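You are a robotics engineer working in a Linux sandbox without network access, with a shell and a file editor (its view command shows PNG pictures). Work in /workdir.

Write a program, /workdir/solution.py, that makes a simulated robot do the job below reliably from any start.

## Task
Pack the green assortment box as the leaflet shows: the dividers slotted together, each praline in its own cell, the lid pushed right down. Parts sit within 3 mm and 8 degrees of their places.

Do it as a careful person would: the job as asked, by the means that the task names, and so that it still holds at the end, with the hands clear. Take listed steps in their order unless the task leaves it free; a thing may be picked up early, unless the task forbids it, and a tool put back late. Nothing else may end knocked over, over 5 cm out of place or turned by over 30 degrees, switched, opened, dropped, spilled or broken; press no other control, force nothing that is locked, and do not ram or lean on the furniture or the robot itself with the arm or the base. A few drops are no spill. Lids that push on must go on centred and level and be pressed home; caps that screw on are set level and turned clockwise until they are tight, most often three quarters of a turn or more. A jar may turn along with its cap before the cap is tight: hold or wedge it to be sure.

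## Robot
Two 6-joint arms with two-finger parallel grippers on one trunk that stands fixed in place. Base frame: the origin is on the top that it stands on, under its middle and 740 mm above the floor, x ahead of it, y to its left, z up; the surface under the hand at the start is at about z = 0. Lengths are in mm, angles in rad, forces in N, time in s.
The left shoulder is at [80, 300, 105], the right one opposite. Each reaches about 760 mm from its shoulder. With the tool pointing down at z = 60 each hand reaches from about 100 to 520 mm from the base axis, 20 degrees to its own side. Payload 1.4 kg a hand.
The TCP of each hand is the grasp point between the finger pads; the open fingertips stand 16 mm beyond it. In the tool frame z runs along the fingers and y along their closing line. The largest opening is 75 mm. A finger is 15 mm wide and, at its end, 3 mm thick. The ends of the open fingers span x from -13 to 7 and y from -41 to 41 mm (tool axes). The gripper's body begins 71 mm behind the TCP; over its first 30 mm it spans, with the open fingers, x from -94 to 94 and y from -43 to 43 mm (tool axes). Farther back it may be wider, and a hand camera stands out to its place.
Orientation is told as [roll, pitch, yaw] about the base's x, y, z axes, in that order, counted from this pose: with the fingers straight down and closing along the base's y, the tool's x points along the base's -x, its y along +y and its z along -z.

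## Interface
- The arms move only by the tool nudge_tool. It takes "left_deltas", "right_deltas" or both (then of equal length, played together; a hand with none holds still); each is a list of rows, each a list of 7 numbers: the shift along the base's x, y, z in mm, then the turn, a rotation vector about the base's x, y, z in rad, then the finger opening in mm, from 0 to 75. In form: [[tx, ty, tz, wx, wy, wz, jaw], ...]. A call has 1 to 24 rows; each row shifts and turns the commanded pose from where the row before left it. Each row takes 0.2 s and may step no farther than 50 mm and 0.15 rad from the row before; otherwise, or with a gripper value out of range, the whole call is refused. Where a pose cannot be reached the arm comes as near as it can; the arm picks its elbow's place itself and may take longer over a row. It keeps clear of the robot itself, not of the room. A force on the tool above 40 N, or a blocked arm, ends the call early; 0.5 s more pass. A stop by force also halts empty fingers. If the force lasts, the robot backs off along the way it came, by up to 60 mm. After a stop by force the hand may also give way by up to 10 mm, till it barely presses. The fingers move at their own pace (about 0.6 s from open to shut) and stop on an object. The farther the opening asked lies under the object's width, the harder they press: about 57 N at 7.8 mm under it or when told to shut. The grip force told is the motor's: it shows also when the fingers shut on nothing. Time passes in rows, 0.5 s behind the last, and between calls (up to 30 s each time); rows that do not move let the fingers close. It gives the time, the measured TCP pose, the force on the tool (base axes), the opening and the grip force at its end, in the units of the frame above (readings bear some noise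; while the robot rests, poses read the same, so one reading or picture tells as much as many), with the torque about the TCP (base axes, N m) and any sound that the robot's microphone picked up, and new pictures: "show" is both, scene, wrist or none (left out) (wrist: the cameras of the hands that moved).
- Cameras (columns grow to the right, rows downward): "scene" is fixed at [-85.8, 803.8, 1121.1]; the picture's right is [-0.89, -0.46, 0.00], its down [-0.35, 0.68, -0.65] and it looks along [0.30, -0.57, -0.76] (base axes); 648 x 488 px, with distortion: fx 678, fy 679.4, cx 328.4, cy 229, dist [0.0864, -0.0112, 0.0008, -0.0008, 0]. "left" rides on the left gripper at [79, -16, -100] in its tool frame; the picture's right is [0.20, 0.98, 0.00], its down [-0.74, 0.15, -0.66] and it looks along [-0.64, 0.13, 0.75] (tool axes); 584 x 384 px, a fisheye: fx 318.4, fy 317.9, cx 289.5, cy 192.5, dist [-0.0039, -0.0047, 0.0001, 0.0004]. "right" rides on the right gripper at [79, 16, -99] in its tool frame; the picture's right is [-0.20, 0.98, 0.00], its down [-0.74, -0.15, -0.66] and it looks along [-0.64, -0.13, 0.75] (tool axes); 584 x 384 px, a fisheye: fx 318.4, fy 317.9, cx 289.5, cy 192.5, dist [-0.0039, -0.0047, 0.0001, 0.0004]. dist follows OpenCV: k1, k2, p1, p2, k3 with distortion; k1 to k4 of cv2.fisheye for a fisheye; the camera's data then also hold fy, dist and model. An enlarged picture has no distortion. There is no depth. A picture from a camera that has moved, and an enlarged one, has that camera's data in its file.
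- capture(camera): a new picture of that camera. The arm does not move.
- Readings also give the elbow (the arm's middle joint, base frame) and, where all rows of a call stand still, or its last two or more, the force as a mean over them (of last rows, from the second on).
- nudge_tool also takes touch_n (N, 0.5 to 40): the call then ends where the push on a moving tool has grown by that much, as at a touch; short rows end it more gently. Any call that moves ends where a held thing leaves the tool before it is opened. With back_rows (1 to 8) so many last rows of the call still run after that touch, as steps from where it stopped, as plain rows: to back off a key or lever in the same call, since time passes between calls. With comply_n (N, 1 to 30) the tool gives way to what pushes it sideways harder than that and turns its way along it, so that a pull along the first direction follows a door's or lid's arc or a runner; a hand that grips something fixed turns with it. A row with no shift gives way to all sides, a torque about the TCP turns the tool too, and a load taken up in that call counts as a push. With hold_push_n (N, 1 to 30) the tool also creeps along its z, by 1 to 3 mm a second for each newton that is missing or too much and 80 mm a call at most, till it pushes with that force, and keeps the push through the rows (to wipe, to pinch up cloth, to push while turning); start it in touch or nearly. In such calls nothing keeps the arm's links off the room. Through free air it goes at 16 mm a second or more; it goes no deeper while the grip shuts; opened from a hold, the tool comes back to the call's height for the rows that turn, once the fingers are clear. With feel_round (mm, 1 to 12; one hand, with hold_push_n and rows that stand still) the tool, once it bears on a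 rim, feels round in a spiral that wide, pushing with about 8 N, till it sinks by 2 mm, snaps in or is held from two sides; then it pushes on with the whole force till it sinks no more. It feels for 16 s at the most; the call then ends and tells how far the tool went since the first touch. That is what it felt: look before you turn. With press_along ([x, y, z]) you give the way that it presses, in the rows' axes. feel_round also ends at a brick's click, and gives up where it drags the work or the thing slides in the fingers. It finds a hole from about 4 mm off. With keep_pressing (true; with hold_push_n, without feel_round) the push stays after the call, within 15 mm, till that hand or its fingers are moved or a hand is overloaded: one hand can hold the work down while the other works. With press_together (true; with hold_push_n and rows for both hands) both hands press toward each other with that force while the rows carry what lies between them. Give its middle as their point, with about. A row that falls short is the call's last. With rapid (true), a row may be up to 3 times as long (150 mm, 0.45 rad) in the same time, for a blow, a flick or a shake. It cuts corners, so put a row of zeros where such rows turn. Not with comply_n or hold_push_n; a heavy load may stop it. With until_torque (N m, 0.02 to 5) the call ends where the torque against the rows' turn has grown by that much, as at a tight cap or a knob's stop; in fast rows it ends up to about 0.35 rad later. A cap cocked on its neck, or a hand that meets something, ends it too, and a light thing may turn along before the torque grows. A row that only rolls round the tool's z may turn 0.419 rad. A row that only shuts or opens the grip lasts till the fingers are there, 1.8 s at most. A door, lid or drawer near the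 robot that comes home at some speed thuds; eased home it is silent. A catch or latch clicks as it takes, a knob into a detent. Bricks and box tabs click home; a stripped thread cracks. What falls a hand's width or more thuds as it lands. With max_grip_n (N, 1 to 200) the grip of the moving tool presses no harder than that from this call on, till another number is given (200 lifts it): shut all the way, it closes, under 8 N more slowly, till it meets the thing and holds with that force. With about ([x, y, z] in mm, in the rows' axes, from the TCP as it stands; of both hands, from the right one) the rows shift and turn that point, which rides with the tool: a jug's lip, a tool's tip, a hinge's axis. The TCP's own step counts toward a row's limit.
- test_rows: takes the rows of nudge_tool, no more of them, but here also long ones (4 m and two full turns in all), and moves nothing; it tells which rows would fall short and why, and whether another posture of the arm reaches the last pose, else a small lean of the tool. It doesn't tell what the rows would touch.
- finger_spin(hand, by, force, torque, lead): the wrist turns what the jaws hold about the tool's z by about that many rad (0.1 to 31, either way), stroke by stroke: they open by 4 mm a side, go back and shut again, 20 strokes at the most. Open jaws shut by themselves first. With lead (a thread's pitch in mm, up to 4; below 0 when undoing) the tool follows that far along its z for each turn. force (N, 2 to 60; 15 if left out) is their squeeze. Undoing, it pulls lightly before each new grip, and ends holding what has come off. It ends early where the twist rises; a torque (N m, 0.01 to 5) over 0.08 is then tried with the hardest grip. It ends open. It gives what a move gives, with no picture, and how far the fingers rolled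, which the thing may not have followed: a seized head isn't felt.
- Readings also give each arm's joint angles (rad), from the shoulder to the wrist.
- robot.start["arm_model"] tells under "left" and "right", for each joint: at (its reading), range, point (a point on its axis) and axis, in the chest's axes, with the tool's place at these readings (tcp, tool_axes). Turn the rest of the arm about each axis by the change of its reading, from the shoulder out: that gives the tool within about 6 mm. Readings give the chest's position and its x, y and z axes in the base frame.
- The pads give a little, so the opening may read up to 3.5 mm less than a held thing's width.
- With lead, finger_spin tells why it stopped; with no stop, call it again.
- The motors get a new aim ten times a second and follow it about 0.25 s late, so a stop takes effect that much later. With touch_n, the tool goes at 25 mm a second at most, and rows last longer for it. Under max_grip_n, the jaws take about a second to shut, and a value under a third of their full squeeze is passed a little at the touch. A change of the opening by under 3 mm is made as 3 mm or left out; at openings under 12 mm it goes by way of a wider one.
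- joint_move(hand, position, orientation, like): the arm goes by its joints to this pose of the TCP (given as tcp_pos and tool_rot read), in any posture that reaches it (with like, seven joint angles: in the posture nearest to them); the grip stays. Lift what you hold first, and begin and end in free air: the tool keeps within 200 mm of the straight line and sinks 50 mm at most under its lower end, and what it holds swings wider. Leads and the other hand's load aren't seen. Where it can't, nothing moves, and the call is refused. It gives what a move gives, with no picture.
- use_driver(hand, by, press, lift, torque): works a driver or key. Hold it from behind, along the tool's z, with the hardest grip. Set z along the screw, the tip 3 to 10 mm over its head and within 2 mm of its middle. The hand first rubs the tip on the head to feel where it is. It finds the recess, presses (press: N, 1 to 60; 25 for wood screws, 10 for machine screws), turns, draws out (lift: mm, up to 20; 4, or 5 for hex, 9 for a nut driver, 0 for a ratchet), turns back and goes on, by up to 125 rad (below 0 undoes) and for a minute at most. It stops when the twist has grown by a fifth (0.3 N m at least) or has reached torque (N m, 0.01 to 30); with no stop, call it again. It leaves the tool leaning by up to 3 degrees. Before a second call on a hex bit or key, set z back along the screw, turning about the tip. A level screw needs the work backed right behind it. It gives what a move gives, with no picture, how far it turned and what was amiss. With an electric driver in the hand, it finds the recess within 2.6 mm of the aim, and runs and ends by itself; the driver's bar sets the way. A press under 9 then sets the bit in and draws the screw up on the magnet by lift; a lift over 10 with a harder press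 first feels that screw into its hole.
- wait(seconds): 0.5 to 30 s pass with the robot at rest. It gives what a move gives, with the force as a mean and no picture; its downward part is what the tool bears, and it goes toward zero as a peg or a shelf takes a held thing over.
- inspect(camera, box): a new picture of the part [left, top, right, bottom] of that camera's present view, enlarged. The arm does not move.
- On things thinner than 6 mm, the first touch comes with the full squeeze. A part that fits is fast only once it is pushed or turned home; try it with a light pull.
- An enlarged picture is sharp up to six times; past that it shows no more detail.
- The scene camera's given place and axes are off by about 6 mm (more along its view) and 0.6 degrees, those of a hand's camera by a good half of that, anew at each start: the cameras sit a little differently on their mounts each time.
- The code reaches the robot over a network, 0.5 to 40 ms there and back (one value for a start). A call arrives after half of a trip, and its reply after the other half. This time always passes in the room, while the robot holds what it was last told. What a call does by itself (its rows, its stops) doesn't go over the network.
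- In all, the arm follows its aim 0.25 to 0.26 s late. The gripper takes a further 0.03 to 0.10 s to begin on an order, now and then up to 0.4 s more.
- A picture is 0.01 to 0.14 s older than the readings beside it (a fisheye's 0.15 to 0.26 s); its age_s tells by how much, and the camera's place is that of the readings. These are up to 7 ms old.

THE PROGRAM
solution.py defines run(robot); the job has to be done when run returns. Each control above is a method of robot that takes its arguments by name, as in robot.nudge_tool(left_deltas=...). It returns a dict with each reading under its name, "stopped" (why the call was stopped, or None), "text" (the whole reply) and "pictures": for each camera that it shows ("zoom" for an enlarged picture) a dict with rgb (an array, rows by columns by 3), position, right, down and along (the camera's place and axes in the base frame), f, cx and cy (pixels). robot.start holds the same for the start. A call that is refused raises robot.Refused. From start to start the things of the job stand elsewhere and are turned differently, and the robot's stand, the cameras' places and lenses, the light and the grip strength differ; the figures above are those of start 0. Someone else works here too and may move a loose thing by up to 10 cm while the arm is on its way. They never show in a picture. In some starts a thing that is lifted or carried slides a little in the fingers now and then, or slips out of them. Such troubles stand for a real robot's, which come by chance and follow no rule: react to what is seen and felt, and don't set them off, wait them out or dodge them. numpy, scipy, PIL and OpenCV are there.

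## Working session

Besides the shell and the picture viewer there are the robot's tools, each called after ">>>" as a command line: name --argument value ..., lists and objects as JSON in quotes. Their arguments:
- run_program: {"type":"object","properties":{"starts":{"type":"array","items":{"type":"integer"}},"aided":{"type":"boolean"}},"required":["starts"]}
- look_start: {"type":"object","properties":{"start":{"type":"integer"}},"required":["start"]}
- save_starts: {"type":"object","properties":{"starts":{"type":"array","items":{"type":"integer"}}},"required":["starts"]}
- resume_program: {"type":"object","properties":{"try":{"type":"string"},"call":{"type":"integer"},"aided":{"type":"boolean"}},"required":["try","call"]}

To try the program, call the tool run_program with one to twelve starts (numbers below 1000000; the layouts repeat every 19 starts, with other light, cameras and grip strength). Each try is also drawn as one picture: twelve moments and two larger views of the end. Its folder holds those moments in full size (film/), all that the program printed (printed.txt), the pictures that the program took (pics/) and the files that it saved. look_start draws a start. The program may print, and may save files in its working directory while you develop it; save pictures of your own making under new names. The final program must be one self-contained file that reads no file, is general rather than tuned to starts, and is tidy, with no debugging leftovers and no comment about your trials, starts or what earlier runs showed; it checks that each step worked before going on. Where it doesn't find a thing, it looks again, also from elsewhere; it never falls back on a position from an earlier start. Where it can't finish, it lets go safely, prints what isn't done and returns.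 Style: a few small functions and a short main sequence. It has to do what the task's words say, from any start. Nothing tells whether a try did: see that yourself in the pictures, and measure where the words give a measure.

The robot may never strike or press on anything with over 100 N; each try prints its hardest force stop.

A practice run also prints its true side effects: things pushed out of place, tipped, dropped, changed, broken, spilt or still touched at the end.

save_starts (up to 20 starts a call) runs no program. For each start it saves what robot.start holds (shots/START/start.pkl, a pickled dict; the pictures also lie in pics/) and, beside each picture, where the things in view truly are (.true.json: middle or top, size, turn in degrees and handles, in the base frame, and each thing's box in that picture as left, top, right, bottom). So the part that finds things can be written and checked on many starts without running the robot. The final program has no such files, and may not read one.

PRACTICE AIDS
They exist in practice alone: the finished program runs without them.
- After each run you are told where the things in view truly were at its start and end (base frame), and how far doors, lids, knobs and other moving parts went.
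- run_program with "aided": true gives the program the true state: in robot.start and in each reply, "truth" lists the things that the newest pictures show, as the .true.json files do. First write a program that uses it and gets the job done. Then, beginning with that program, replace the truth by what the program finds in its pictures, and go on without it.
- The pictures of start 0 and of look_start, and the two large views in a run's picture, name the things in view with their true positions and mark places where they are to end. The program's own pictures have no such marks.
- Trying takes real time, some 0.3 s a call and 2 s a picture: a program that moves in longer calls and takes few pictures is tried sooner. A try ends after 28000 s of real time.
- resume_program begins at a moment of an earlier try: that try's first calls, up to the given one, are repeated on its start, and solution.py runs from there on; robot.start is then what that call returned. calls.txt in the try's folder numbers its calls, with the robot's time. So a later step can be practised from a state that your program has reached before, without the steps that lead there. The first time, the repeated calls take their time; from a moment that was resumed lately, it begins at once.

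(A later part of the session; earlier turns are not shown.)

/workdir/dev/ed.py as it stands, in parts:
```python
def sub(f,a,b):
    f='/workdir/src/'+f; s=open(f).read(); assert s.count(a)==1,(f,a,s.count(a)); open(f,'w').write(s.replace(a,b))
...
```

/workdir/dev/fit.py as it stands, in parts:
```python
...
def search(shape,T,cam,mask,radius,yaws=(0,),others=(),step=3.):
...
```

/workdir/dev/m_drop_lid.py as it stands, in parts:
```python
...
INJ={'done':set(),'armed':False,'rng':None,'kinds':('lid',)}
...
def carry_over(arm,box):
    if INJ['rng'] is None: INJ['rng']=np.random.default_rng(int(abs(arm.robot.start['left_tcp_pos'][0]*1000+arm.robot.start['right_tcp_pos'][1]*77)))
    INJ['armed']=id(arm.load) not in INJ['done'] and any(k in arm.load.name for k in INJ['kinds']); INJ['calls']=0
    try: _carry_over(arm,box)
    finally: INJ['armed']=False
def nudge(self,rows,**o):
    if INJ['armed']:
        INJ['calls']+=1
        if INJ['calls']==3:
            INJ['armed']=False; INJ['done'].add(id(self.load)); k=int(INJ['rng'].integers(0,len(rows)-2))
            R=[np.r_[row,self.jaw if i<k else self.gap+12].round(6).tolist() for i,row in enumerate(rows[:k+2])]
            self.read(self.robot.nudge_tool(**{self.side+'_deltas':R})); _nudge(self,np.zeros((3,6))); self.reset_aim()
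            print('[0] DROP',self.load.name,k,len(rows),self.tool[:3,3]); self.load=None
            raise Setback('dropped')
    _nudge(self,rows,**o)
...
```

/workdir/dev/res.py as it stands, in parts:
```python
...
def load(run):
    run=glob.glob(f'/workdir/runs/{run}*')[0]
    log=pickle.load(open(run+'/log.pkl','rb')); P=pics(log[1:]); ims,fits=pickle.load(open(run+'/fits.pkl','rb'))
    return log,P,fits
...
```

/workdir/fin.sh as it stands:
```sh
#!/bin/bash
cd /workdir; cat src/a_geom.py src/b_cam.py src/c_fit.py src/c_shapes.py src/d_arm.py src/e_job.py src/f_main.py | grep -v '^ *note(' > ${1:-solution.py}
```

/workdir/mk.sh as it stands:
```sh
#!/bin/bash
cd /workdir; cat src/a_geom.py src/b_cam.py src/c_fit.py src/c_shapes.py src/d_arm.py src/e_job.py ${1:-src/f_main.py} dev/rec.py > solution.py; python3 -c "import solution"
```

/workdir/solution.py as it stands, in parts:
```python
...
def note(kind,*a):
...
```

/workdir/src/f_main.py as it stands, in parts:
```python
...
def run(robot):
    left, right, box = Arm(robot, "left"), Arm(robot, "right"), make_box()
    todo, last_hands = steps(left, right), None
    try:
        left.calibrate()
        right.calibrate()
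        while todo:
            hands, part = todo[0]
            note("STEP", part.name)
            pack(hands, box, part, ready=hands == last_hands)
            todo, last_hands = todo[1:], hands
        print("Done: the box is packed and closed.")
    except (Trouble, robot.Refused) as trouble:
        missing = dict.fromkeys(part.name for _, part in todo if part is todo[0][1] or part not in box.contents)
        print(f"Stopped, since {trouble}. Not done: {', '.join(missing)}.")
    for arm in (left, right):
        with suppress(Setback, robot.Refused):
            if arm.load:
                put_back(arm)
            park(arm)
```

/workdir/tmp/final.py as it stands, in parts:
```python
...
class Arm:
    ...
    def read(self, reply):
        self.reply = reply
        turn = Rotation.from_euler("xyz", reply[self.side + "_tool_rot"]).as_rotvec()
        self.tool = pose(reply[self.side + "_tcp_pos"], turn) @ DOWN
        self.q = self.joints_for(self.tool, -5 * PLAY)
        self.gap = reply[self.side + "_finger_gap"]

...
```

```bash
cd /workdir && cat > dev/slides2.py <<'E'
import glob,re,sys,numpy as np
n=0
for d in sorted(sum([glob.glob('/workdir/runs/%s*'%p) for p in sys.argv[1:]],[])):
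    ev=[]; n+=1
    for l in open(d+'/full.txt'):
        m=re.search(r'gripped (\w+ ?\w*) gap',l)
        if m: name=m[1]; last=None; k=0
        m=re.search(r'in box \[.*?\] held \[(.*?)\]',l)
        if m:
            h=np.array(m[1].split(),float); k+=1
            z0=24.3 if 'div' in name else 50 if name=='lid' else 29
            if last is None: last=np.r_[h[:2],z0,0,0,0]
            dz,dp=h[2]-last[2],h[4]-last[4]
            if abs(dz)>2.8 or abs(dp)>4: ev.append('%s#%d dz%.0f dp%.0f'%(name[:5],k,dz,dp))
            last=h
        if 'left the tool' in l: ev.append(name[:5]+' OUT')
    if ev: print(d[14:].replace('_start','/'),'; '.join(ev))
print(n)
E
python3 dev/slides2.py 033 034 040 041 042 043 044 045 | cut -c1-220
```

```text
033/1 raspb#1 dz3 dp0; lid#1 dz4 dp0
033/40 pista#1 dz-4 dp-0; lid#1 dz8 dp-0
033/43 raspb#1 dz3 dp1
033/47 white#1 dz4 dp0
033/48 lid#1 dz4 dp-0
033/52 pista#1 dz-4 dp-0
033/54 pista OUT; pista OUT
034/47 dark #1 dz4 dp-4; dark #1 dz6 dp1
034/59 raspb#1 dz3 dp1; pista#1 dz-3 dp-1
034/61 pista#1 dz5 dp1
034/63 raspb#1 dz3 dp1
034/65 pista#1 dz-3 dp-2
034/66 raspb#1 dz3 dp-1; pista#1 dz-3 dp-0; lid#1 dz4 dp-1
034/68 short#1 dz1 dp-4; raspb#1 dz4 dp-2; lid#1 dz7 dp-0
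034/69 raspb#1 dz4 dp-0
041/66 pista#1 dz-3 dp-1; pista#1 dz6 dp-1
041/71 pista#2 dz2 dp5
041/72 white#1 dz3 dp-1; pista#1 dz-4 dp-2
041/73 short#1 dz-3 dp2; raspb#1 dz5 dp0; viole#1 dz3 dp-2
041/78 pista#1 dz-5 dp0
042/80 raspb#1 dz3 dp1; dark #1 dz5 dp-4; pista#1 dz-3 dp-5; lid OUT; lid OUT; lid#1 dz5 dp-0
042/81 dark #1 dz6 dp-0
042/82 pista#1 dz-0 dp-4
042/83 pista#1 dz6 dp-0
042/84 dark #1 dz8 dp-0; viole#1 dz3 dp-3; lid#1 dz7 dp-1
042/86 raspb#1 dz4 dp-1; white#1 dz4 dp-0; viole#1 dz3 dp-2
042/88 pista#1 dz6 dp-1
043/89 lid OUT; lid OUT
043/92 short#1 dz-3 dp1; pista#1 dz3 dp-0; pista#2 dz-4 dp-2; lid#1 dz6 dp-0
043/96 short#1 dz5 dp-5; raspb#1 dz4 dp-1; white#1 dz5 dp-1
043/98 white#1 dz4 dp-1
044/103 white#1 dz6 dp0
044/104 pista#1 dz-4 dp-0; viole#1 dz6 dp0
045/106 raspb#1 dz8 dp-5; pista#1 dz-4 dp-3
045/108 pista#1 dz5 dp-3
045/109 pista#1 dz7 dp1; orang#1 dz7 dp0
045/110 raspb#1 dz3 dp1; pista#2 dz-3 dp-1
045/111 pista#1 dz3 dp1; pista#2 dz-4 dp-2
045/112 dark  OUT; dark  OUT
045/116 pista#1 dz-3 dp-1; lid#1 dz5 dp-0
86
```

```bash
cd /workdir && python3 - <<'E'
s=open('dev/m_drop_lid.py').read()
s=s.replace("k=int(INJ['rng'].integers(0,len(rows)-2))","k=int(INJ['rng'].integers(int(0.55*len(rows)),len(rows)-2))")
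s=s.replace("if INJ['calls']==3:","if INJ['calls']>=3 and np.linalg.norm((self.aim[:2,3]-INJ['box'][:2,3]))<25 and len(rows)>4:")
s=s.replace("INJ['calls']=0","INJ['calls']=0; INJ['box']=box.seen[arm.side]")
s+='''
_steps=steps
def steps(l,r): return _steps(l,r)[-1:]
'''
open('dev/m_drop_lid2.py','w').write(s)
E
./mk.sh dev/m_drop_lid2.py
```

```text
(no output)
```

>>> run_program --starts '[112,117,118,119,120,121,105,106,107,108,109,110]' --aided true

```text
start 112: the program ran to its end; ended at 160 s after 147 calls; force stops 0; side effects: none; picture: runs/047_start112/film.png
truly, at the start (base frame, mm): assortment box middle [218.0, 38.0, 11.0], turned -129.0 degrees; long divider middle [296.0, 260.0, 14.0], turned -114.0 degrees; short divider middle [223.0, 293.0, 14.0], turned -114.0 degrees; short divider middle [260.0, 277.0, 14.0], turned -114.0 degrees; dark praline middle [335.0, -254.0, 16.0], turned -64.0 degrees; white praline middle [271.0, -192.0, 16.0], turned -132.0 degrees; raspberry praline middle [332.0, -314.0, 16.0], turned -47.0 degrees; pistachio praline middle [267.0, -312.0, 16.0], turned -98.0 degrees; orange praline middle [337.0, -195.0, 16.0], turned -81.0 degrees; violet praline middle [269.0, -252.0, 16.0], turned -115.0 degrees; assortment box lid middle [352.0, 235.0, 35.0], turned -114.0 degrees; divider rack middle [292.0, 262.0, 5.0], turned -114.0 degrees; praline tray middle [302.0, -253.0, 4.0], turned -92.0 degrees; leaflet middle [557.0, -84.0, 133.0], turned -93.0 degrees
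truly, at the end (base frame, mm): assortment box middle [218.0, 37.0, 11.0], turned -129.0 degrees; long divider middle [296.0, 260.0, 14.0], turned -114.0 degrees; short divider middle [223.0, 293.0, 14.0], turned -114.0 degrees; short divider middle [260.0, 277.0, 14.0], turned -114.0 degrees; dark praline middle [335.0, -254.0, 16.0], turned -64.0 degrees; white praline middle [271.0, -192.0, 16.0], turned -132.0 degrees; raspberry praline middle [332.0, -314.0, 16.0], turned -47.0 degrees; pistachio praline middle [267.0, -312.0, 16.0], turned -98.0 degrees; orange praline middle [337.0, -195.0, 16.0], turned -81.0 degrees; violet praline middle [269.0, -252.0, 16.0], turned -115.0 degrees; assortment box lid middle [218.0, 37.0, 29.0], turned 51.0 degrees; divider rack middle [292.0, 262.0, 5.0], turned -114.0 degrees; praline tray middle [302.0, -253.0, 4.0], turned -92.0 degrees; leaflet middle [557.0, -84.0, 133.0], turned -93.0 degrees
Done: the box is packed and closed.

start 117: the program ran to its end; ended at 141 s after 126 calls; force stops 0; side effects: none; picture: runs/047_start117/film.png
truly, at the start (base frame, mm): assortment box middle [278.0, -2.0, 11.0], turned -70.0 degrees; long divider middle [283.0, 239.0, 14.0], turned -73.0 degrees; short divider middle [206.0, 217.0, 14.0], turned -73.0 degrees; short divider middle [245.0, 228.0, 14.0], turned -73.0 degrees; dark praline middle [333.0, -239.0, 16.0], turned -68.0 degrees; white praline middle [273.0, -173.0, 16.0], turned -136.0 degrees; raspberry praline middle [327.0, -299.0, 16.0], turned -51.0 degrees; pistachio praline middle [261.0, -293.0, 16.0], turned -102.0 degrees; orange praline middle [339.0, -180.0, 16.0], turned -85.0 degrees; violet praline middle [268.0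, -233.0, 16.0], turned -119.0 degrees; assortment box lid middle [342.0, 257.0, 35.0], turned -73.0 degrees; praline tray middle [300.0, -236.0, 4.0], turned -96.0 degrees; divider rack middle [278.0, 238.0, 5.0], turned -73.0 degrees; leaflet middle [524.0, -21.0, 133.0], turned -90.0 degrees
truly, at the end (base frame, mm): assortment box middle [278.0, -2.0, 11.0], turned -70.0 degrees; long divider middle [283.0, 239.0, 14.0], turned -73.0 degrees; short divider middle [206.0, 217.0, 14.0], turned -73.0 degrees; short divider middle [245.0, 228.0, 14.0], turned -73.0 degrees; dark praline middle [333.0, -239.0, 16.0], turned -68.0 degrees; white praline middle [273.0, -173.0, 16.0], turned -136.0 degrees; raspberry praline middle [327.0, -299.0, 16.0], turned -51.0 degrees; pistachio praline middle [261.0, -293.0, 16.0], turned -102.0 degrees; orange praline middle [339.0, -180.0, 16.0], turned -85.0 degrees; violet praline middle [268.0, -233.0, 16.0], turned -119.0 degrees; assortment box lid middle [277.0, -2.0, 29.0], turned -70.0 degrees; divider rack middle [278.0, 238.0, 5.0], turned -73.0 degrees; praline tray middle [300.0, -236.0, 4.0], turned -96.0 degrees; leaflet middle [524.0, -21.0, 133.0], turned -90.0 degrees
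Done: the box is packed and closed.

start 118: the program ran to its end; ended at 181 s after 149 calls; force stops 0; side effects: none; picture: runs/047_start118/film.png
truly, at the start (base frame, mm): assortment box middle [229.0, -77.0, 11.0], turned -7.0 degrees; long divider middle [311.0, 195.0, 14.0], turned -90.0 degrees; short divider middle [231.0, 195.0, 14.0], turned -90.0 degrees; short divider middle [271.0, 195.0, 14.0], turned -90.0 degrees; dark praline middle [339.0, -295.0, 16.0], turned -62.0 degrees; white praline middle [273.0, -235.0, 16.0], turned -130.0 degrees; raspberry praline middle [339.0, -355.0, 16.0], turned -45.0 degrees; pistachio praline middle [273.0, -355.0, 16.0], turned -96.0 degrees; orange praline middle [339.0, -235.0, 16.0], turned -79.0 degrees; violet praline middle [273.0, -295.0, 16.0], turned -113.0 degrees; assortment box lid middle [372.0, 195.0, 35.0], turned -90.0 degrees; praline tray middle [306.0, -295.0, 4.0], turned -90.0 degrees; divider rack middle [306.0, 195.0, 5.0], turned -90.0 degrees; leaflet middle [557.0, -134.0, 133.0], turned -78.0 degrees
truly, at the end (base frame, mm): assortment box middle [205.0, -28.0, 11.0], turned -7.0 degrees; long divider middle [311.0, 195.0, 14.0], turned -90.0 degrees; short divider middle [231.0, 195.0, 14.0], turned -90.0 degrees; short divider middle [271.0, 195.0, 14.0], turned -90.0 degrees; dark praline middle [339.0, -295.0, 16.0], turned -62.0 degrees; white praline middle [273.0, -235.0, 16.0], turned -130.0 degrees; raspberry praline middle [339.0, -355.0, 16.0], turned -45.0 degrees; pistachio praline middle [273.0, -355.0, 16.0], turned -96.0 degrees; orange praline middle [339.0, -235.0, 16.0], turned -79.0 degrees; violet praline middle [273.0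, -295.0, 16.0], turned -113.0 degrees; assortment box lid middle [205.0, -28.0, 29.0], turned -7.0 degrees; praline tray middle [306.0, -295.0, 4.0], turned -90.0 degrees; divider rack middle [306.0, 195.0, 5.0], turned -90.0 degrees; leaflet middle [557.0, -134.0, 133.0], turned -78.0 degrees
Done: the box is packed and closed.

start 119: the program ran to its end; ended at 210 s after 170 calls; force stops 0; side effects: none; picture: runs/047_start119/film.png
truly, at the start (base frame, mm): assortment box middle [296.0, 121.0, 11.0], turned -51.0 degrees; long divider middle [290.0, 355.0, 14.0], turned -99.0 degrees; short divider middle [211.0, 368.0, 14.0], turned -99.0 degrees; short divider middle [250.0, 362.0, 14.0], turned -99.0 degrees; dark praline middle [339.0, -145.0, 16.0], turned -62.0 degrees; white praline middle [273.0, -85.0, 16.0], turned -130.0 degrees; raspberry praline middle [339.0, -205.0, 16.0], turned -45.0 degrees; pistachio praline middle [273.0, -205.0, 16.0], turned -96.0 degrees; orange praline middle [339.0, -85.0, 16.0], turned -79.0 degrees; violet praline middle [273.0, -145.0, 16.0], turned -113.0 degrees; assortment box lid middle [396.0, 395.0, 33.0], turned -3.0 degrees; divider rack middle [285.0, 356.0, 5.0], turned -99.0 degrees; praline tray middle [306.0, -145.0, 4.0], turned -90.0 degrees; leaflet middle [531.0, 11.0, 133.0], turned -96.0 degrees
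truly, at the end (base frame, mm): assortment box middle [210.0, 46.0, 11.0], turned -51.0 degrees; long divider middle [290.0, 355.0, 14.0], turned -99.0 degrees; short divider middle [211.0, 368.0, 14.0], turned -99.0 degrees; short divider middle [250.0, 362.0, 14.0], turned -99.0 degrees; dark praline middle [339.0, -145.0, 16.0], turned -62.0 degrees; white praline middle [273.0, -85.0, 16.0], turned -130.0 degrees; raspberry praline middle [339.0, -205.0, 16.0], turned -45.0 degrees; pistachio praline middle [273.0, -205.0, 16.0], turned -96.0 degrees; orange praline middle [339.0, -85.0, 16.0], turned -79.0 degrees; violet praline middle [273.0, -145.0, 16.0], turned -113.0 degrees; assortment box lid middle [211.0, 46.0, 29.0], turned -51.0 degrees; divider rack middle [285.0, 356.0, 5.0], turned -99.0 degrees; praline tray middle [306.0, -145.0, 4.0], turned -90.0 degrees; leaflet middle [531.0, 11.0, 133.0], turned -96.0 degrees
Done: the box is packed and closed.

start 120: the program ran to its end; ended at 220 s after 181 calls; force stops 0; side effects: none; picture: runs/047_start120/film.png
truly, at the start (base frame, mm): assortment box middle [319.0, 54.0, 11.0], turned 150.0 degrees; long divider middle [280.0, 304.0, 14.0], turned -118.0 degrees; short divider middle [210.0, 342.0, 14.0], turned -118.0 degrees; short divider middle [245.0, 323.0, 14.0], turned -118.0 degrees; dark praline middle [340.0, -174.0, 16.0], turned -64.0 degrees; white praline middle [276.0, -112.0, 16.0], turned -132.0 degrees; raspberry praline middle [338.0, -234.0, 16.0], turned -47.0 degrees; pistachio praline middle [272.0, -232.0, 16.0], turned -98.0 degrees; orange praline middle [342.0, -114.0, 16.0], turned -81.0 degrees; violet praline middle [274.0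, -172.0, 16.0], turned -115.0 degrees; assortment box lid middle [334.0, 275.0, 35.0], turned -118.0 degrees; divider rack middle [276.0, 306.0, 5.0], turned -118.0 degrees; praline tray middle [307.0, -173.0, 4.0], turned -92.0 degrees; leaflet middle [552.0, 120.0, 133.0], turned -96.0 degrees
truly, at the end (base frame, mm): assortment box middle [206.0, 38.0, 11.0], turned 149.0 degrees; long divider middle [280.0, 304.0, 14.0], turned -118.0 degrees; short divider middle [210.0, 342.0, 14.0], turned -118.0 degrees; short divider middle [245.0, 323.0, 14.0], turned -118.0 degrees; dark praline middle [340.0, -174.0, 16.0], turned -64.0 degrees; white praline middle [276.0, -112.0, 16.0], turned -132.0 degrees; raspberry praline middle [338.0, -234.0, 16.0], turned -47.0 degrees; pistachio praline middle [272.0, -232.0, 16.0], turned -98.0 degrees; orange praline middle [342.0, -114.0, 16.0], turned -81.0 degrees; violet praline middle [274.0, -172.0, 16.0], turned -115.0 degrees; assortment box lid middle [206.0, 38.0, 29.0], turned 149.0 degrees; divider rack middle [276.0, 306.0, 5.0], turned -118.0 degrees; praline tray middle [307.0, -173.0, 4.0], turned -92.0 degrees; leaflet middle [552.0, 120.0, 133.0], turned -96.0 degrees
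[116] RETRY the fingers hold nothing [244.3  74.6 110.4]
Done: the box is packed and closed.

start 121: the program ran to its end; ended at 192 s after 146 calls; force stops 0; side effects: none; picture: runs/047_start121/film.png
truly, at the start (base frame, mm): assortment box middle [319.0, 69.0, 11.0], turned 59.0 degrees; long divider middle [291.0, 343.0, 14.0], turned -82.0 degrees; short divider middle [212.0, 333.0, 14.0], turned -82.0 degrees; short divider middle [251.0, 338.0, 14.0], turned -82.0 degrees; dark praline middle [337.0, -142.0, 16.0], turned -65.0 degrees; white praline middle [275.0, -78.0, 16.0], turned -133.0 degrees; raspberry praline middle [334.0, -201.0, 16.0], turned -48.0 degrees; pistachio praline middle [268.0, -198.0, 16.0], turned -99.0 degrees; orange praline middle [341.0, -82.0, 16.0], turned -82.0 degrees; violet praline middle [272.0, -138.0, 16.0], turned -116.0 degrees; assortment box lid middle [351.0, 352.0, 35.0], turned -82.0 degrees; divider rack middle [286.0, 343.0, 5.0], turned -82.0 degrees; praline tray middle [304.0, -140.0, 4.0], turned -93.0 degrees; leaflet middle [567.0, 6.0, 133.0], turned -80.0 degrees
truly, at the end (base frame, mm): assortment box middle [214.0, 51.0, 11.0], turned 59.0 degrees; long divider middle [291.0, 343.0, 14.0], turned -82.0 degrees; short divider middle [212.0, 333.0, 14.0], turned -82.0 degrees; short divider middle [251.0, 338.0, 14.0], turned -82.0 degrees; dark praline middle [337.0, -142.0, 16.0], turned -65.0 degrees; white praline middle [275.0, -78.0, 16.0], turned -133.0 degrees; raspberry praline middle [334.0, -201.0, 16.0], turned -48.0 degrees; pistachio praline middle [268.0, -198.0, 16.0], turned -99.0 degrees; orange praline middle [341.0, -82.0, 16.0], turned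 -82.0 degrees; violet praline middle [272.0, -138.0, 16.0], turned -116.0 degrees; assortment box lid middle [215.0, 50.0, 29.0], turned 59.0 degrees; divider rack middle [286.0, 343.0, 5.0], turned -82.0 degrees; praline tray middle [304.0, -140.0, 4.0], turned -93.0 degrees; leaflet middle [567.0, 6.0, 133.0], turned -80.0 degrees
Done: the box is packed and closed.

start 105: the program ran to its end; ended at 133 s after 114 calls; force stops 0; side effects: none; picture: runs/047_start105/film.png
truly, at the start (base frame, mm): assortment box middle [267.0, 14.0, 11.0], turned 130.0 degrees; long divider middle [305.0, 285.0, 14.0], turned -116.0 degrees; short divider middle [233.0, 320.0, 14.0], turned -116.0 degrees; short divider middle [269.0, 302.0, 14.0], turned -116.0 degrees; dark praline middle [332.0, -242.0, 16.0], turned -68.0 degrees; white praline middle [273.0, -175.0, 16.0], turned -136.0 degrees; raspberry praline middle [326.0, -302.0, 16.0], turned -51.0 degrees; pistachio praline middle [260.0, -294.0, 16.0], turned -102.0 degrees; orange praline middle [339.0, -182.0, 16.0], turned -85.0 degrees; violet praline middle [267.0, -235.0, 16.0], turned -119.0 degrees; assortment box lid middle [360.0, 259.0, 35.0], turned -116.0 degrees; divider rack middle [301.0, 287.0, 5.0], turned -116.0 degrees; praline tray middle [300.0, -238.0, 4.0], turned -96.0 degrees; leaflet middle [511.0, -85.0, 133.0], turned -89.0 degrees
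truly, at the end (base frame, mm): assortment box middle [266.0, 14.0, 11.0], turned 130.0 degrees; long divider middle [305.0, 285.0, 14.0], turned -116.0 degrees; short divider middle [233.0, 320.0, 14.0], turned -116.0 degrees; short divider middle [269.0, 302.0, 14.0], turned -116.0 degrees; dark praline middle [332.0, -242.0, 16.0], turned -68.0 degrees; white praline middle [273.0, -175.0, 16.0], turned -136.0 degrees; raspberry praline middle [326.0, -302.0, 16.0], turned -51.0 degrees; pistachio praline middle [260.0, -294.0, 16.0], turned -102.0 degrees; orange praline middle [339.0, -182.0, 16.0], turned -85.0 degrees; violet praline middle [267.0, -235.0, 16.0], turned -119.0 degrees; assortment box lid middle [267.0, 14.0, 29.0], turned 130.0 degrees; divider rack middle [301.0, 287.0, 5.0], turned -116.0 degrees; praline tray middle [300.0, -238.0, 4.0], turned -96.0 degrees; leaflet middle [511.0, -85.0, 133.0], turned -89.0 degrees
Done: the box is packed and closed.

start 106: the program ran to its end; ended at 135 s after 116 calls; force stops 0; side effects: none; picture: runs/047_start106/film.png
truly, at the start (base frame, mm): assortment box middle [239.0, -3.0, 11.0], turned -72.0 degrees; long divider middle [311.0, 245.0, 14.0], turned -90.0 degrees; short divider middle [231.0, 245.0, 14.0], turned -90.0 degrees; short divider middle [271.0, 245.0, 14.0], turned -90.0 degrees; dark praline middle [331.0, -230.0, 16.0], turned -68.0 degrees; white praline middle [271.0, -164.0, 16.0], turned -136.0 degrees; raspberry praline middle [325.0, -289.0, 16.0], turned -51.0 degrees; pistachio praline middle [259.0, -283.0, 16.0], turned -102.0 degrees; orange praline middle [336.0, -170.0, 16.0], turned -85.0 degrees; violet praline middle [265.0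, -223.0, 16.0], turned -119.0 degrees; assortment box lid middle [385.0, 166.0, 33.0], turned -95.0 degrees; divider rack middle [306.0, 245.0, 5.0], turned -90.0 degrees; praline tray middle [298.0, -226.0, 4.0], turned -96.0 degrees; leaflet middle [555.0, 34.0, 133.0], turned -89.0 degrees
truly, at the end (base frame, mm): assortment box middle [239.0, -4.0, 11.0], turned -73.0 degrees; long divider middle [311.0, 245.0, 14.0], turned -90.0 degrees; short divider middle [231.0, 245.0, 14.0], turned -90.0 degrees; short divider middle [271.0, 245.0, 14.0], turned -90.0 degrees; dark praline middle [331.0, -230.0, 16.0], turned -68.0 degrees; white praline middle [271.0, -164.0, 16.0], turned -136.0 degrees; raspberry praline middle [325.0, -289.0, 16.0], turned -51.0 degrees; pistachio praline middle [259.0, -283.0, 16.0], turned -102.0 degrees; orange praline middle [336.0, -170.0, 16.0], turned -85.0 degrees; violet praline middle [265.0, -223.0, 16.0], turned -119.0 degrees; assortment box lid middle [240.0, -4.0, 29.0], turned -73.0 degrees; divider rack middle [306.0, 245.0, 5.0], turned -90.0 degrees; praline tray middle [298.0, -226.0, 4.0], turned -96.0 degrees; leaflet middle [555.0, 34.0, 133.0], turned -89.0 degrees
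Done: the box is packed and closed.

start 107: the program ran to its end; ended at 184 s after 148 calls; force stops 0; side effects: none; picture: runs/047_start107/film.png
truly, at the start (base frame, mm): assortment box middle [304.0, 2.0, 11.0], turned -47.0 degrees; long divider middle [297.0, 266.0, 14.0], turned -100.0 degrees; short divider middle [219.0, 280.0, 14.0], turned -100.0 degrees; short divider middle [258.0, 273.0, 14.0], turned -100.0 degrees; dark praline middle [339.0, -245.0, 16.0], turned -62.0 degrees; white praline middle [273.0, -185.0, 16.0], turned -130.0 degrees; raspberry praline middle [339.0, -305.0, 16.0], turned -45.0 degrees; pistachio praline middle [273.0, -305.0, 16.0], turned -96.0 degrees; orange praline middle [339.0, -185.0, 16.0], turned -79.0 degrees; violet praline middle [273.0, -245.0, 16.0], turned -113.0 degrees; assortment box lid middle [403.0, 298.0, 34.0], turned -161.0 degrees; divider rack middle [292.0, 267.0, 5.0], turned -100.0 degrees; praline tray middle [306.0, -245.0, 4.0], turned -90.0 degrees; leaflet middle [568.0, -22.0, 133.0], turned -90.0 degrees
truly, at the end (base frame, mm): assortment box middle [205.0, 1.0, 11.0], turned -47.0 degrees; long divider middle [297.0, 266.0, 14.0], turned -100.0 degrees; short divider middle [219.0, 280.0, 14.0], turned -100.0 degrees; short divider middle [258.0, 273.0, 14.0], turned -100.0 degrees; dark praline middle [339.0, -245.0, 16.0], turned -62.0 degrees; white praline middle [273.0, -185.0, 16.0], turned -130.0 degrees; raspberry praline middle [339.0, -305.0, 16.0], turned -45.0 degrees; pistachio praline middle [273.0, -305.0, 16.0], turned -96.0 degrees; orange praline middle [339.0, -185.0, 16.0], turned -79.0 degrees; violet praline middle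 [273.0, -245.0, 16.0], turned -113.0 degrees; assortment box lid middle [205.0, 2.0, 29.0], turned 133.0 degrees; divider rack middle [292.0, 267.0, 5.0], turned -100.0 degrees; praline tray middle [306.0, -245.0, 4.0], turned -90.0 degrees; leaflet middle [568.0, -22.0, 133.0], turned -90.0 degrees
Done: the box is packed and closed.

start 108: the program ran to its end; ended at 201 s after 165 calls; force stops 0; side effects: none; picture: runs/047_start108/film.png
truly, at the start (base frame, mm): assortment box middle [325.0, 13.0, 11.0], turned 78.0 degrees; long divider middle [314.0, 253.0, 14.0], turned -98.0 degrees; short divider middle [235.0, 264.0, 14.0], turned -98.0 degrees; short divider middle [275.0, 258.0, 14.0], turned -98.0 degrees; dark praline middle [333.0, -242.0, 16.0], turned -69.0 degrees; white praline middle [276.0, -174.0, 16.0], turned -137.0 degrees; raspberry praline middle [326.0, -301.0, 16.0], turned -52.0 degrees; pistachio praline middle [260.0, -293.0, 16.0], turned -103.0 degrees; orange praline middle [341.0, -182.0, 16.0], turned -86.0 degrees; violet praline middle [268.0, -233.0, 16.0], turned -120.0 degrees; assortment box lid middle [385.0, 175.0, 33.0], turned -84.0 degrees; divider rack middle [309.0, 254.0, 5.0], turned -98.0 degrees; praline tray middle [301.0, -237.0, 4.0], turned -97.0 degrees; leaflet middle [570.0, -76.0, 133.0], turned -93.0 degrees
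truly, at the end (base frame, mm): assortment box middle [197.0, 13.0, 11.0], turned 78.0 degrees; long divider middle [314.0, 253.0, 14.0], turned -98.0 degrees; short divider middle [235.0, 264.0, 14.0], turned -98.0 degrees; short divider middle [275.0, 258.0, 14.0], turned -98.0 degrees; dark praline middle [333.0, -242.0, 16.0], turned -69.0 degrees; white praline middle [276.0, -174.0, 16.0], turned -137.0 degrees; raspberry praline middle [326.0, -301.0, 16.0], turned -52.0 degrees; pistachio praline middle [260.0, -293.0, 16.0], turned -103.0 degrees; orange praline middle [341.0, -182.0, 16.0], turned -86.0 degrees; violet praline middle [268.0, -233.0, 16.0], turned -120.0 degrees; assortment box lid middle [196.0, 14.0, 29.0], turned -102.0 degrees; divider rack middle [309.0, 254.0, 5.0], turned -98.0 degrees; praline tray middle [301.0, -237.0, 4.0], turned -97.0 degrees; leaflet middle [570.0, -76.0, 133.0], turned -93.0 degrees
Done: the box is packed and closed.

start 109: the program ran to its end; ended at 163 s after 147 calls; force stops 0; side effects: none; picture: runs/047_start109/film.png
truly, at the start (base frame, mm): assortment box middle [227.0, 57.0, 11.0], turned 171.0 degrees; long divider middle [296.0, 286.0, 14.0], turned -70.0 degrees; short divider middle [221.0, 259.0, 14.0], turned -70.0 degrees; short divider middle [259.0, 272.0, 14.0], turned -70.0 degrees; dark praline middle [338.0, -241.0, 16.0], turned -63.0 degrees; white praline middle [273.0, -181.0, 16.0], turned -131.0 degrees; raspberry praline middle [338.0, -301.0, 16.0], turned -46.0 degrees; pistachio praline middle [272.0, -301.0, 16.0], turned -97.0 degrees; orange praline middle [339.0, -181.0, 16.0], turned -80.0 degrees; violet praline middle [273.0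, -241.0, 16.0], turned -114.0 degrees; assortment box lid middle [354.0, 306.0, 35.0], turned -70.0 degrees; divider rack middle [292.0, 284.0, 5.0], turned -70.0 degrees; praline tray middle [305.0, -241.0, 4.0], turned -91.0 degrees; leaflet middle [544.0, -122.0, 133.0], turned -82.0 degrees
truly, at the end (base frame, mm): assortment box middle [226.0, 57.0, 11.0], turned 171.0 degrees; long divider middle [296.0, 286.0, 14.0], turned -70.0 degrees; short divider middle [221.0, 259.0, 14.0], turned -70.0 degrees; short divider middle [259.0, 272.0, 14.0], turned -70.0 degrees; dark praline middle [338.0, -241.0, 16.0], turned -63.0 degrees; white praline middle [273.0, -181.0, 16.0], turned -131.0 degrees; raspberry praline middle [338.0, -301.0, 16.0], turned -46.0 degrees; pistachio praline middle [272.0, -301.0, 16.0], turned -97.0 degrees; orange praline middle [339.0, -181.0, 16.0], turned -80.0 degrees; violet praline middle [273.0, -241.0, 16.0], turned -114.0 degrees; assortment box lid middle [227.0, 56.0, 29.0], turned -9.0 degrees; divider rack middle [292.0, 284.0, 5.0], turned -70.0 degrees; praline tray middle [305.0, -241.0, 4.0], turned -91.0 degrees; leaflet middle [544.0, -122.0, 133.0], turned -82.0 degrees
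Done: the box is packed and closed.

start 110: the program ran to its end; ended at 152 s after 134 calls; force stops 0; side effects: none; picture: runs/047_start110/film.png
truly, at the start (base frame, mm): assortment box middle [258.0, 35.0, 11.0], turned 5.0 degrees; long divider middle [306.0, 239.0, 14.0], turned -101.0 degrees; short divider middle [227.0, 254.0, 14.0], turned -101.0 degrees; short divider middle [266.0, 246.0, 14.0], turned -101.0 degrees; dark praline middle [339.0, -245.0, 16.0], turned -62.0 degrees; white praline middle [273.0, -185.0, 16.0], turned -130.0 degrees; raspberry praline middle [339.0, -305.0, 16.0], turned -45.0 degrees; pistachio praline middle [273.0, -305.0, 16.0], turned -96.0 degrees; orange praline middle [339.0, -185.0, 16.0], turned -79.0 degrees; violet praline middle [273.0, -245.0, 16.0], turned -113.0 degrees; assortment box lid middle [390.0, 200.0, 35.0], turned 67.0 degrees; divider rack middle [301.0, 240.0, 5.0], turned -101.0 degrees; praline tray middle [306.0, -245.0, 4.0], turned -90.0 degrees; leaflet middle [569.0, -39.0, 133.0], turned -90.0 degrees
truly, at the end (base frame, mm): assortment box middle [260.0, 34.0, 11.0], turned 5.0 degrees; long divider middle [306.0, 239.0, 14.0], turned -101.0 degrees; short divider middle [227.0, 254.0, 14.0], turned -101.0 degrees; short divider middle [266.0, 246.0, 14.0], turned -101.0 degrees; dark praline middle [339.0, -245.0, 16.0], turned -62.0 degrees; white praline middle [273.0, -185.0, 16.0], turned -130.0 degrees; raspberry praline middle [339.0, -305.0, 16.0], turned -45.0 degrees; pistachio praline middle [273.0, -305.0, 16.0], turned -96.0 degrees; orange praline middle [339.0, -185.0, 16.0], turned -79.0 degrees; violet praline middle [273.0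, -245.0, 16.0], turned -113.0 degrees; assortment box lid middle [260.0, 34.0, 29.0], turned 5.0 degrees; divider rack middle [301.0, 240.0, 5.0], turned -101.0 degrees; praline tray middle [306.0, -245.0, 4.0], turned -90.0 degrees; leaflet middle [569.0, -39.0, 133.0], turned -90.0 degrees
Done: the box is packed and closed.
```

```bash
cd /workdir; cat > dev/drops2.py <<'E'
import sys,glob,re,pickle,numpy as np
for d in sorted(glob.glob('/workdir/runs/%s*'%sys.argv[1])):
    L=open(d+'/full.txt').read().split('\n'); log=pickle.load(open(d+'/log.pkl','rb'))
    for i,l in enumerate(L):
        if ' DROP ' in l:
            c=int(re.match(r'\[(\d+)\]',L[i+1])[1])
            for j in range(c+1,len(log)):
                o=log[j][2]; t={x['name']:x for x in o.get('truth') or []} if o.get('pictures') else {}
                if 'assortment box lid' in t and 'assortment box' in t:
                    a,b=t['assortment box lid'],t['assortment box']; print(d[-3:],l[9:60],'off',np.subtract(a['centre'],b['centre']),'yaw',(a['yaw']-b['yaw']+90)%180-90,'tilt',a['tilt'], 'grips',sum('gripped lid' in m for m in L)); break
E
python3 dev/drops2.py 047
```

```text
105 lid 16 24 [284.   68.2 115.2] off [22. 74. 24.] yaw 35.0 tilt 14 grips 2
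106 lid 9 13 [235.5 -14.9 100.8] off [27. 36. 30.] yaw -8.0 tilt 13 grips 2
107 lid 12 18 [224.8  21.1 113.9] off [57. 62. 26.] yaw 17.0 tilt 12 grips 2
108 lid 9 13 [207.   27.   92.7] off [30. 15. 31.] yaw 1.0 tilt 14 grips 2
109 lid 14 20 [231.7  62.5 110.5] off [42. 58. 29.] yaw -17.0 tilt 14 grips 2
110 lid 7 13 [264.1  39.5 111.3] off [29. 65. 32.] yaw 29.0 tilt 6 grips 2
112 lid 21 24 [276.  120.5 110.7] off [62. 95. 20.] yaw -78.0 tilt 7 grips 2
117 lid 8 15 [292.2  50.6 117.8] off [ 15. 114.  30.] yaw -1.0 tilt 5 grips 2
118 lid 19 22 [210.1 -21.3  99.3] off [14. 14. 32.] yaw -5.0 tilt 15 grips 2
119 lid 11 20 [265.6 112.5 114.4] off [ 72. 120.  14.] yaw 17.0 tilt 0 grips 2
120 lid 13 24 [261.8  98.8 111.9] off [76. 86. 25.] yaw 39.0 tilt 9 grips 3
121 lid 21 24 [283.1 166.3 108.6] off [ 80. 132.  14.] yaw -67.0 tilt 0 grips 2
```

```bash
cd /workdir && python3 - <<'E'
import sys; sys.path.insert(0,'dev')
from ed import sub
sub('f_main.py','with suppress(Setback, robot.Refused):','with suppress(Setback, Trouble, robot.Refused):')
E
cp -r src src_047; ./fin.sh && python3 -c "import solution" && grep -c "note(" solution.py; awk 'length>120' solution.py | wc -l; wc -l solution.py; grep -n -i -E "truth|pickle|open\(|debug|start [0-9]" solution.py; cp solution.py tmp/final_047.py
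```

```text
0
0
1124 solution.py
```

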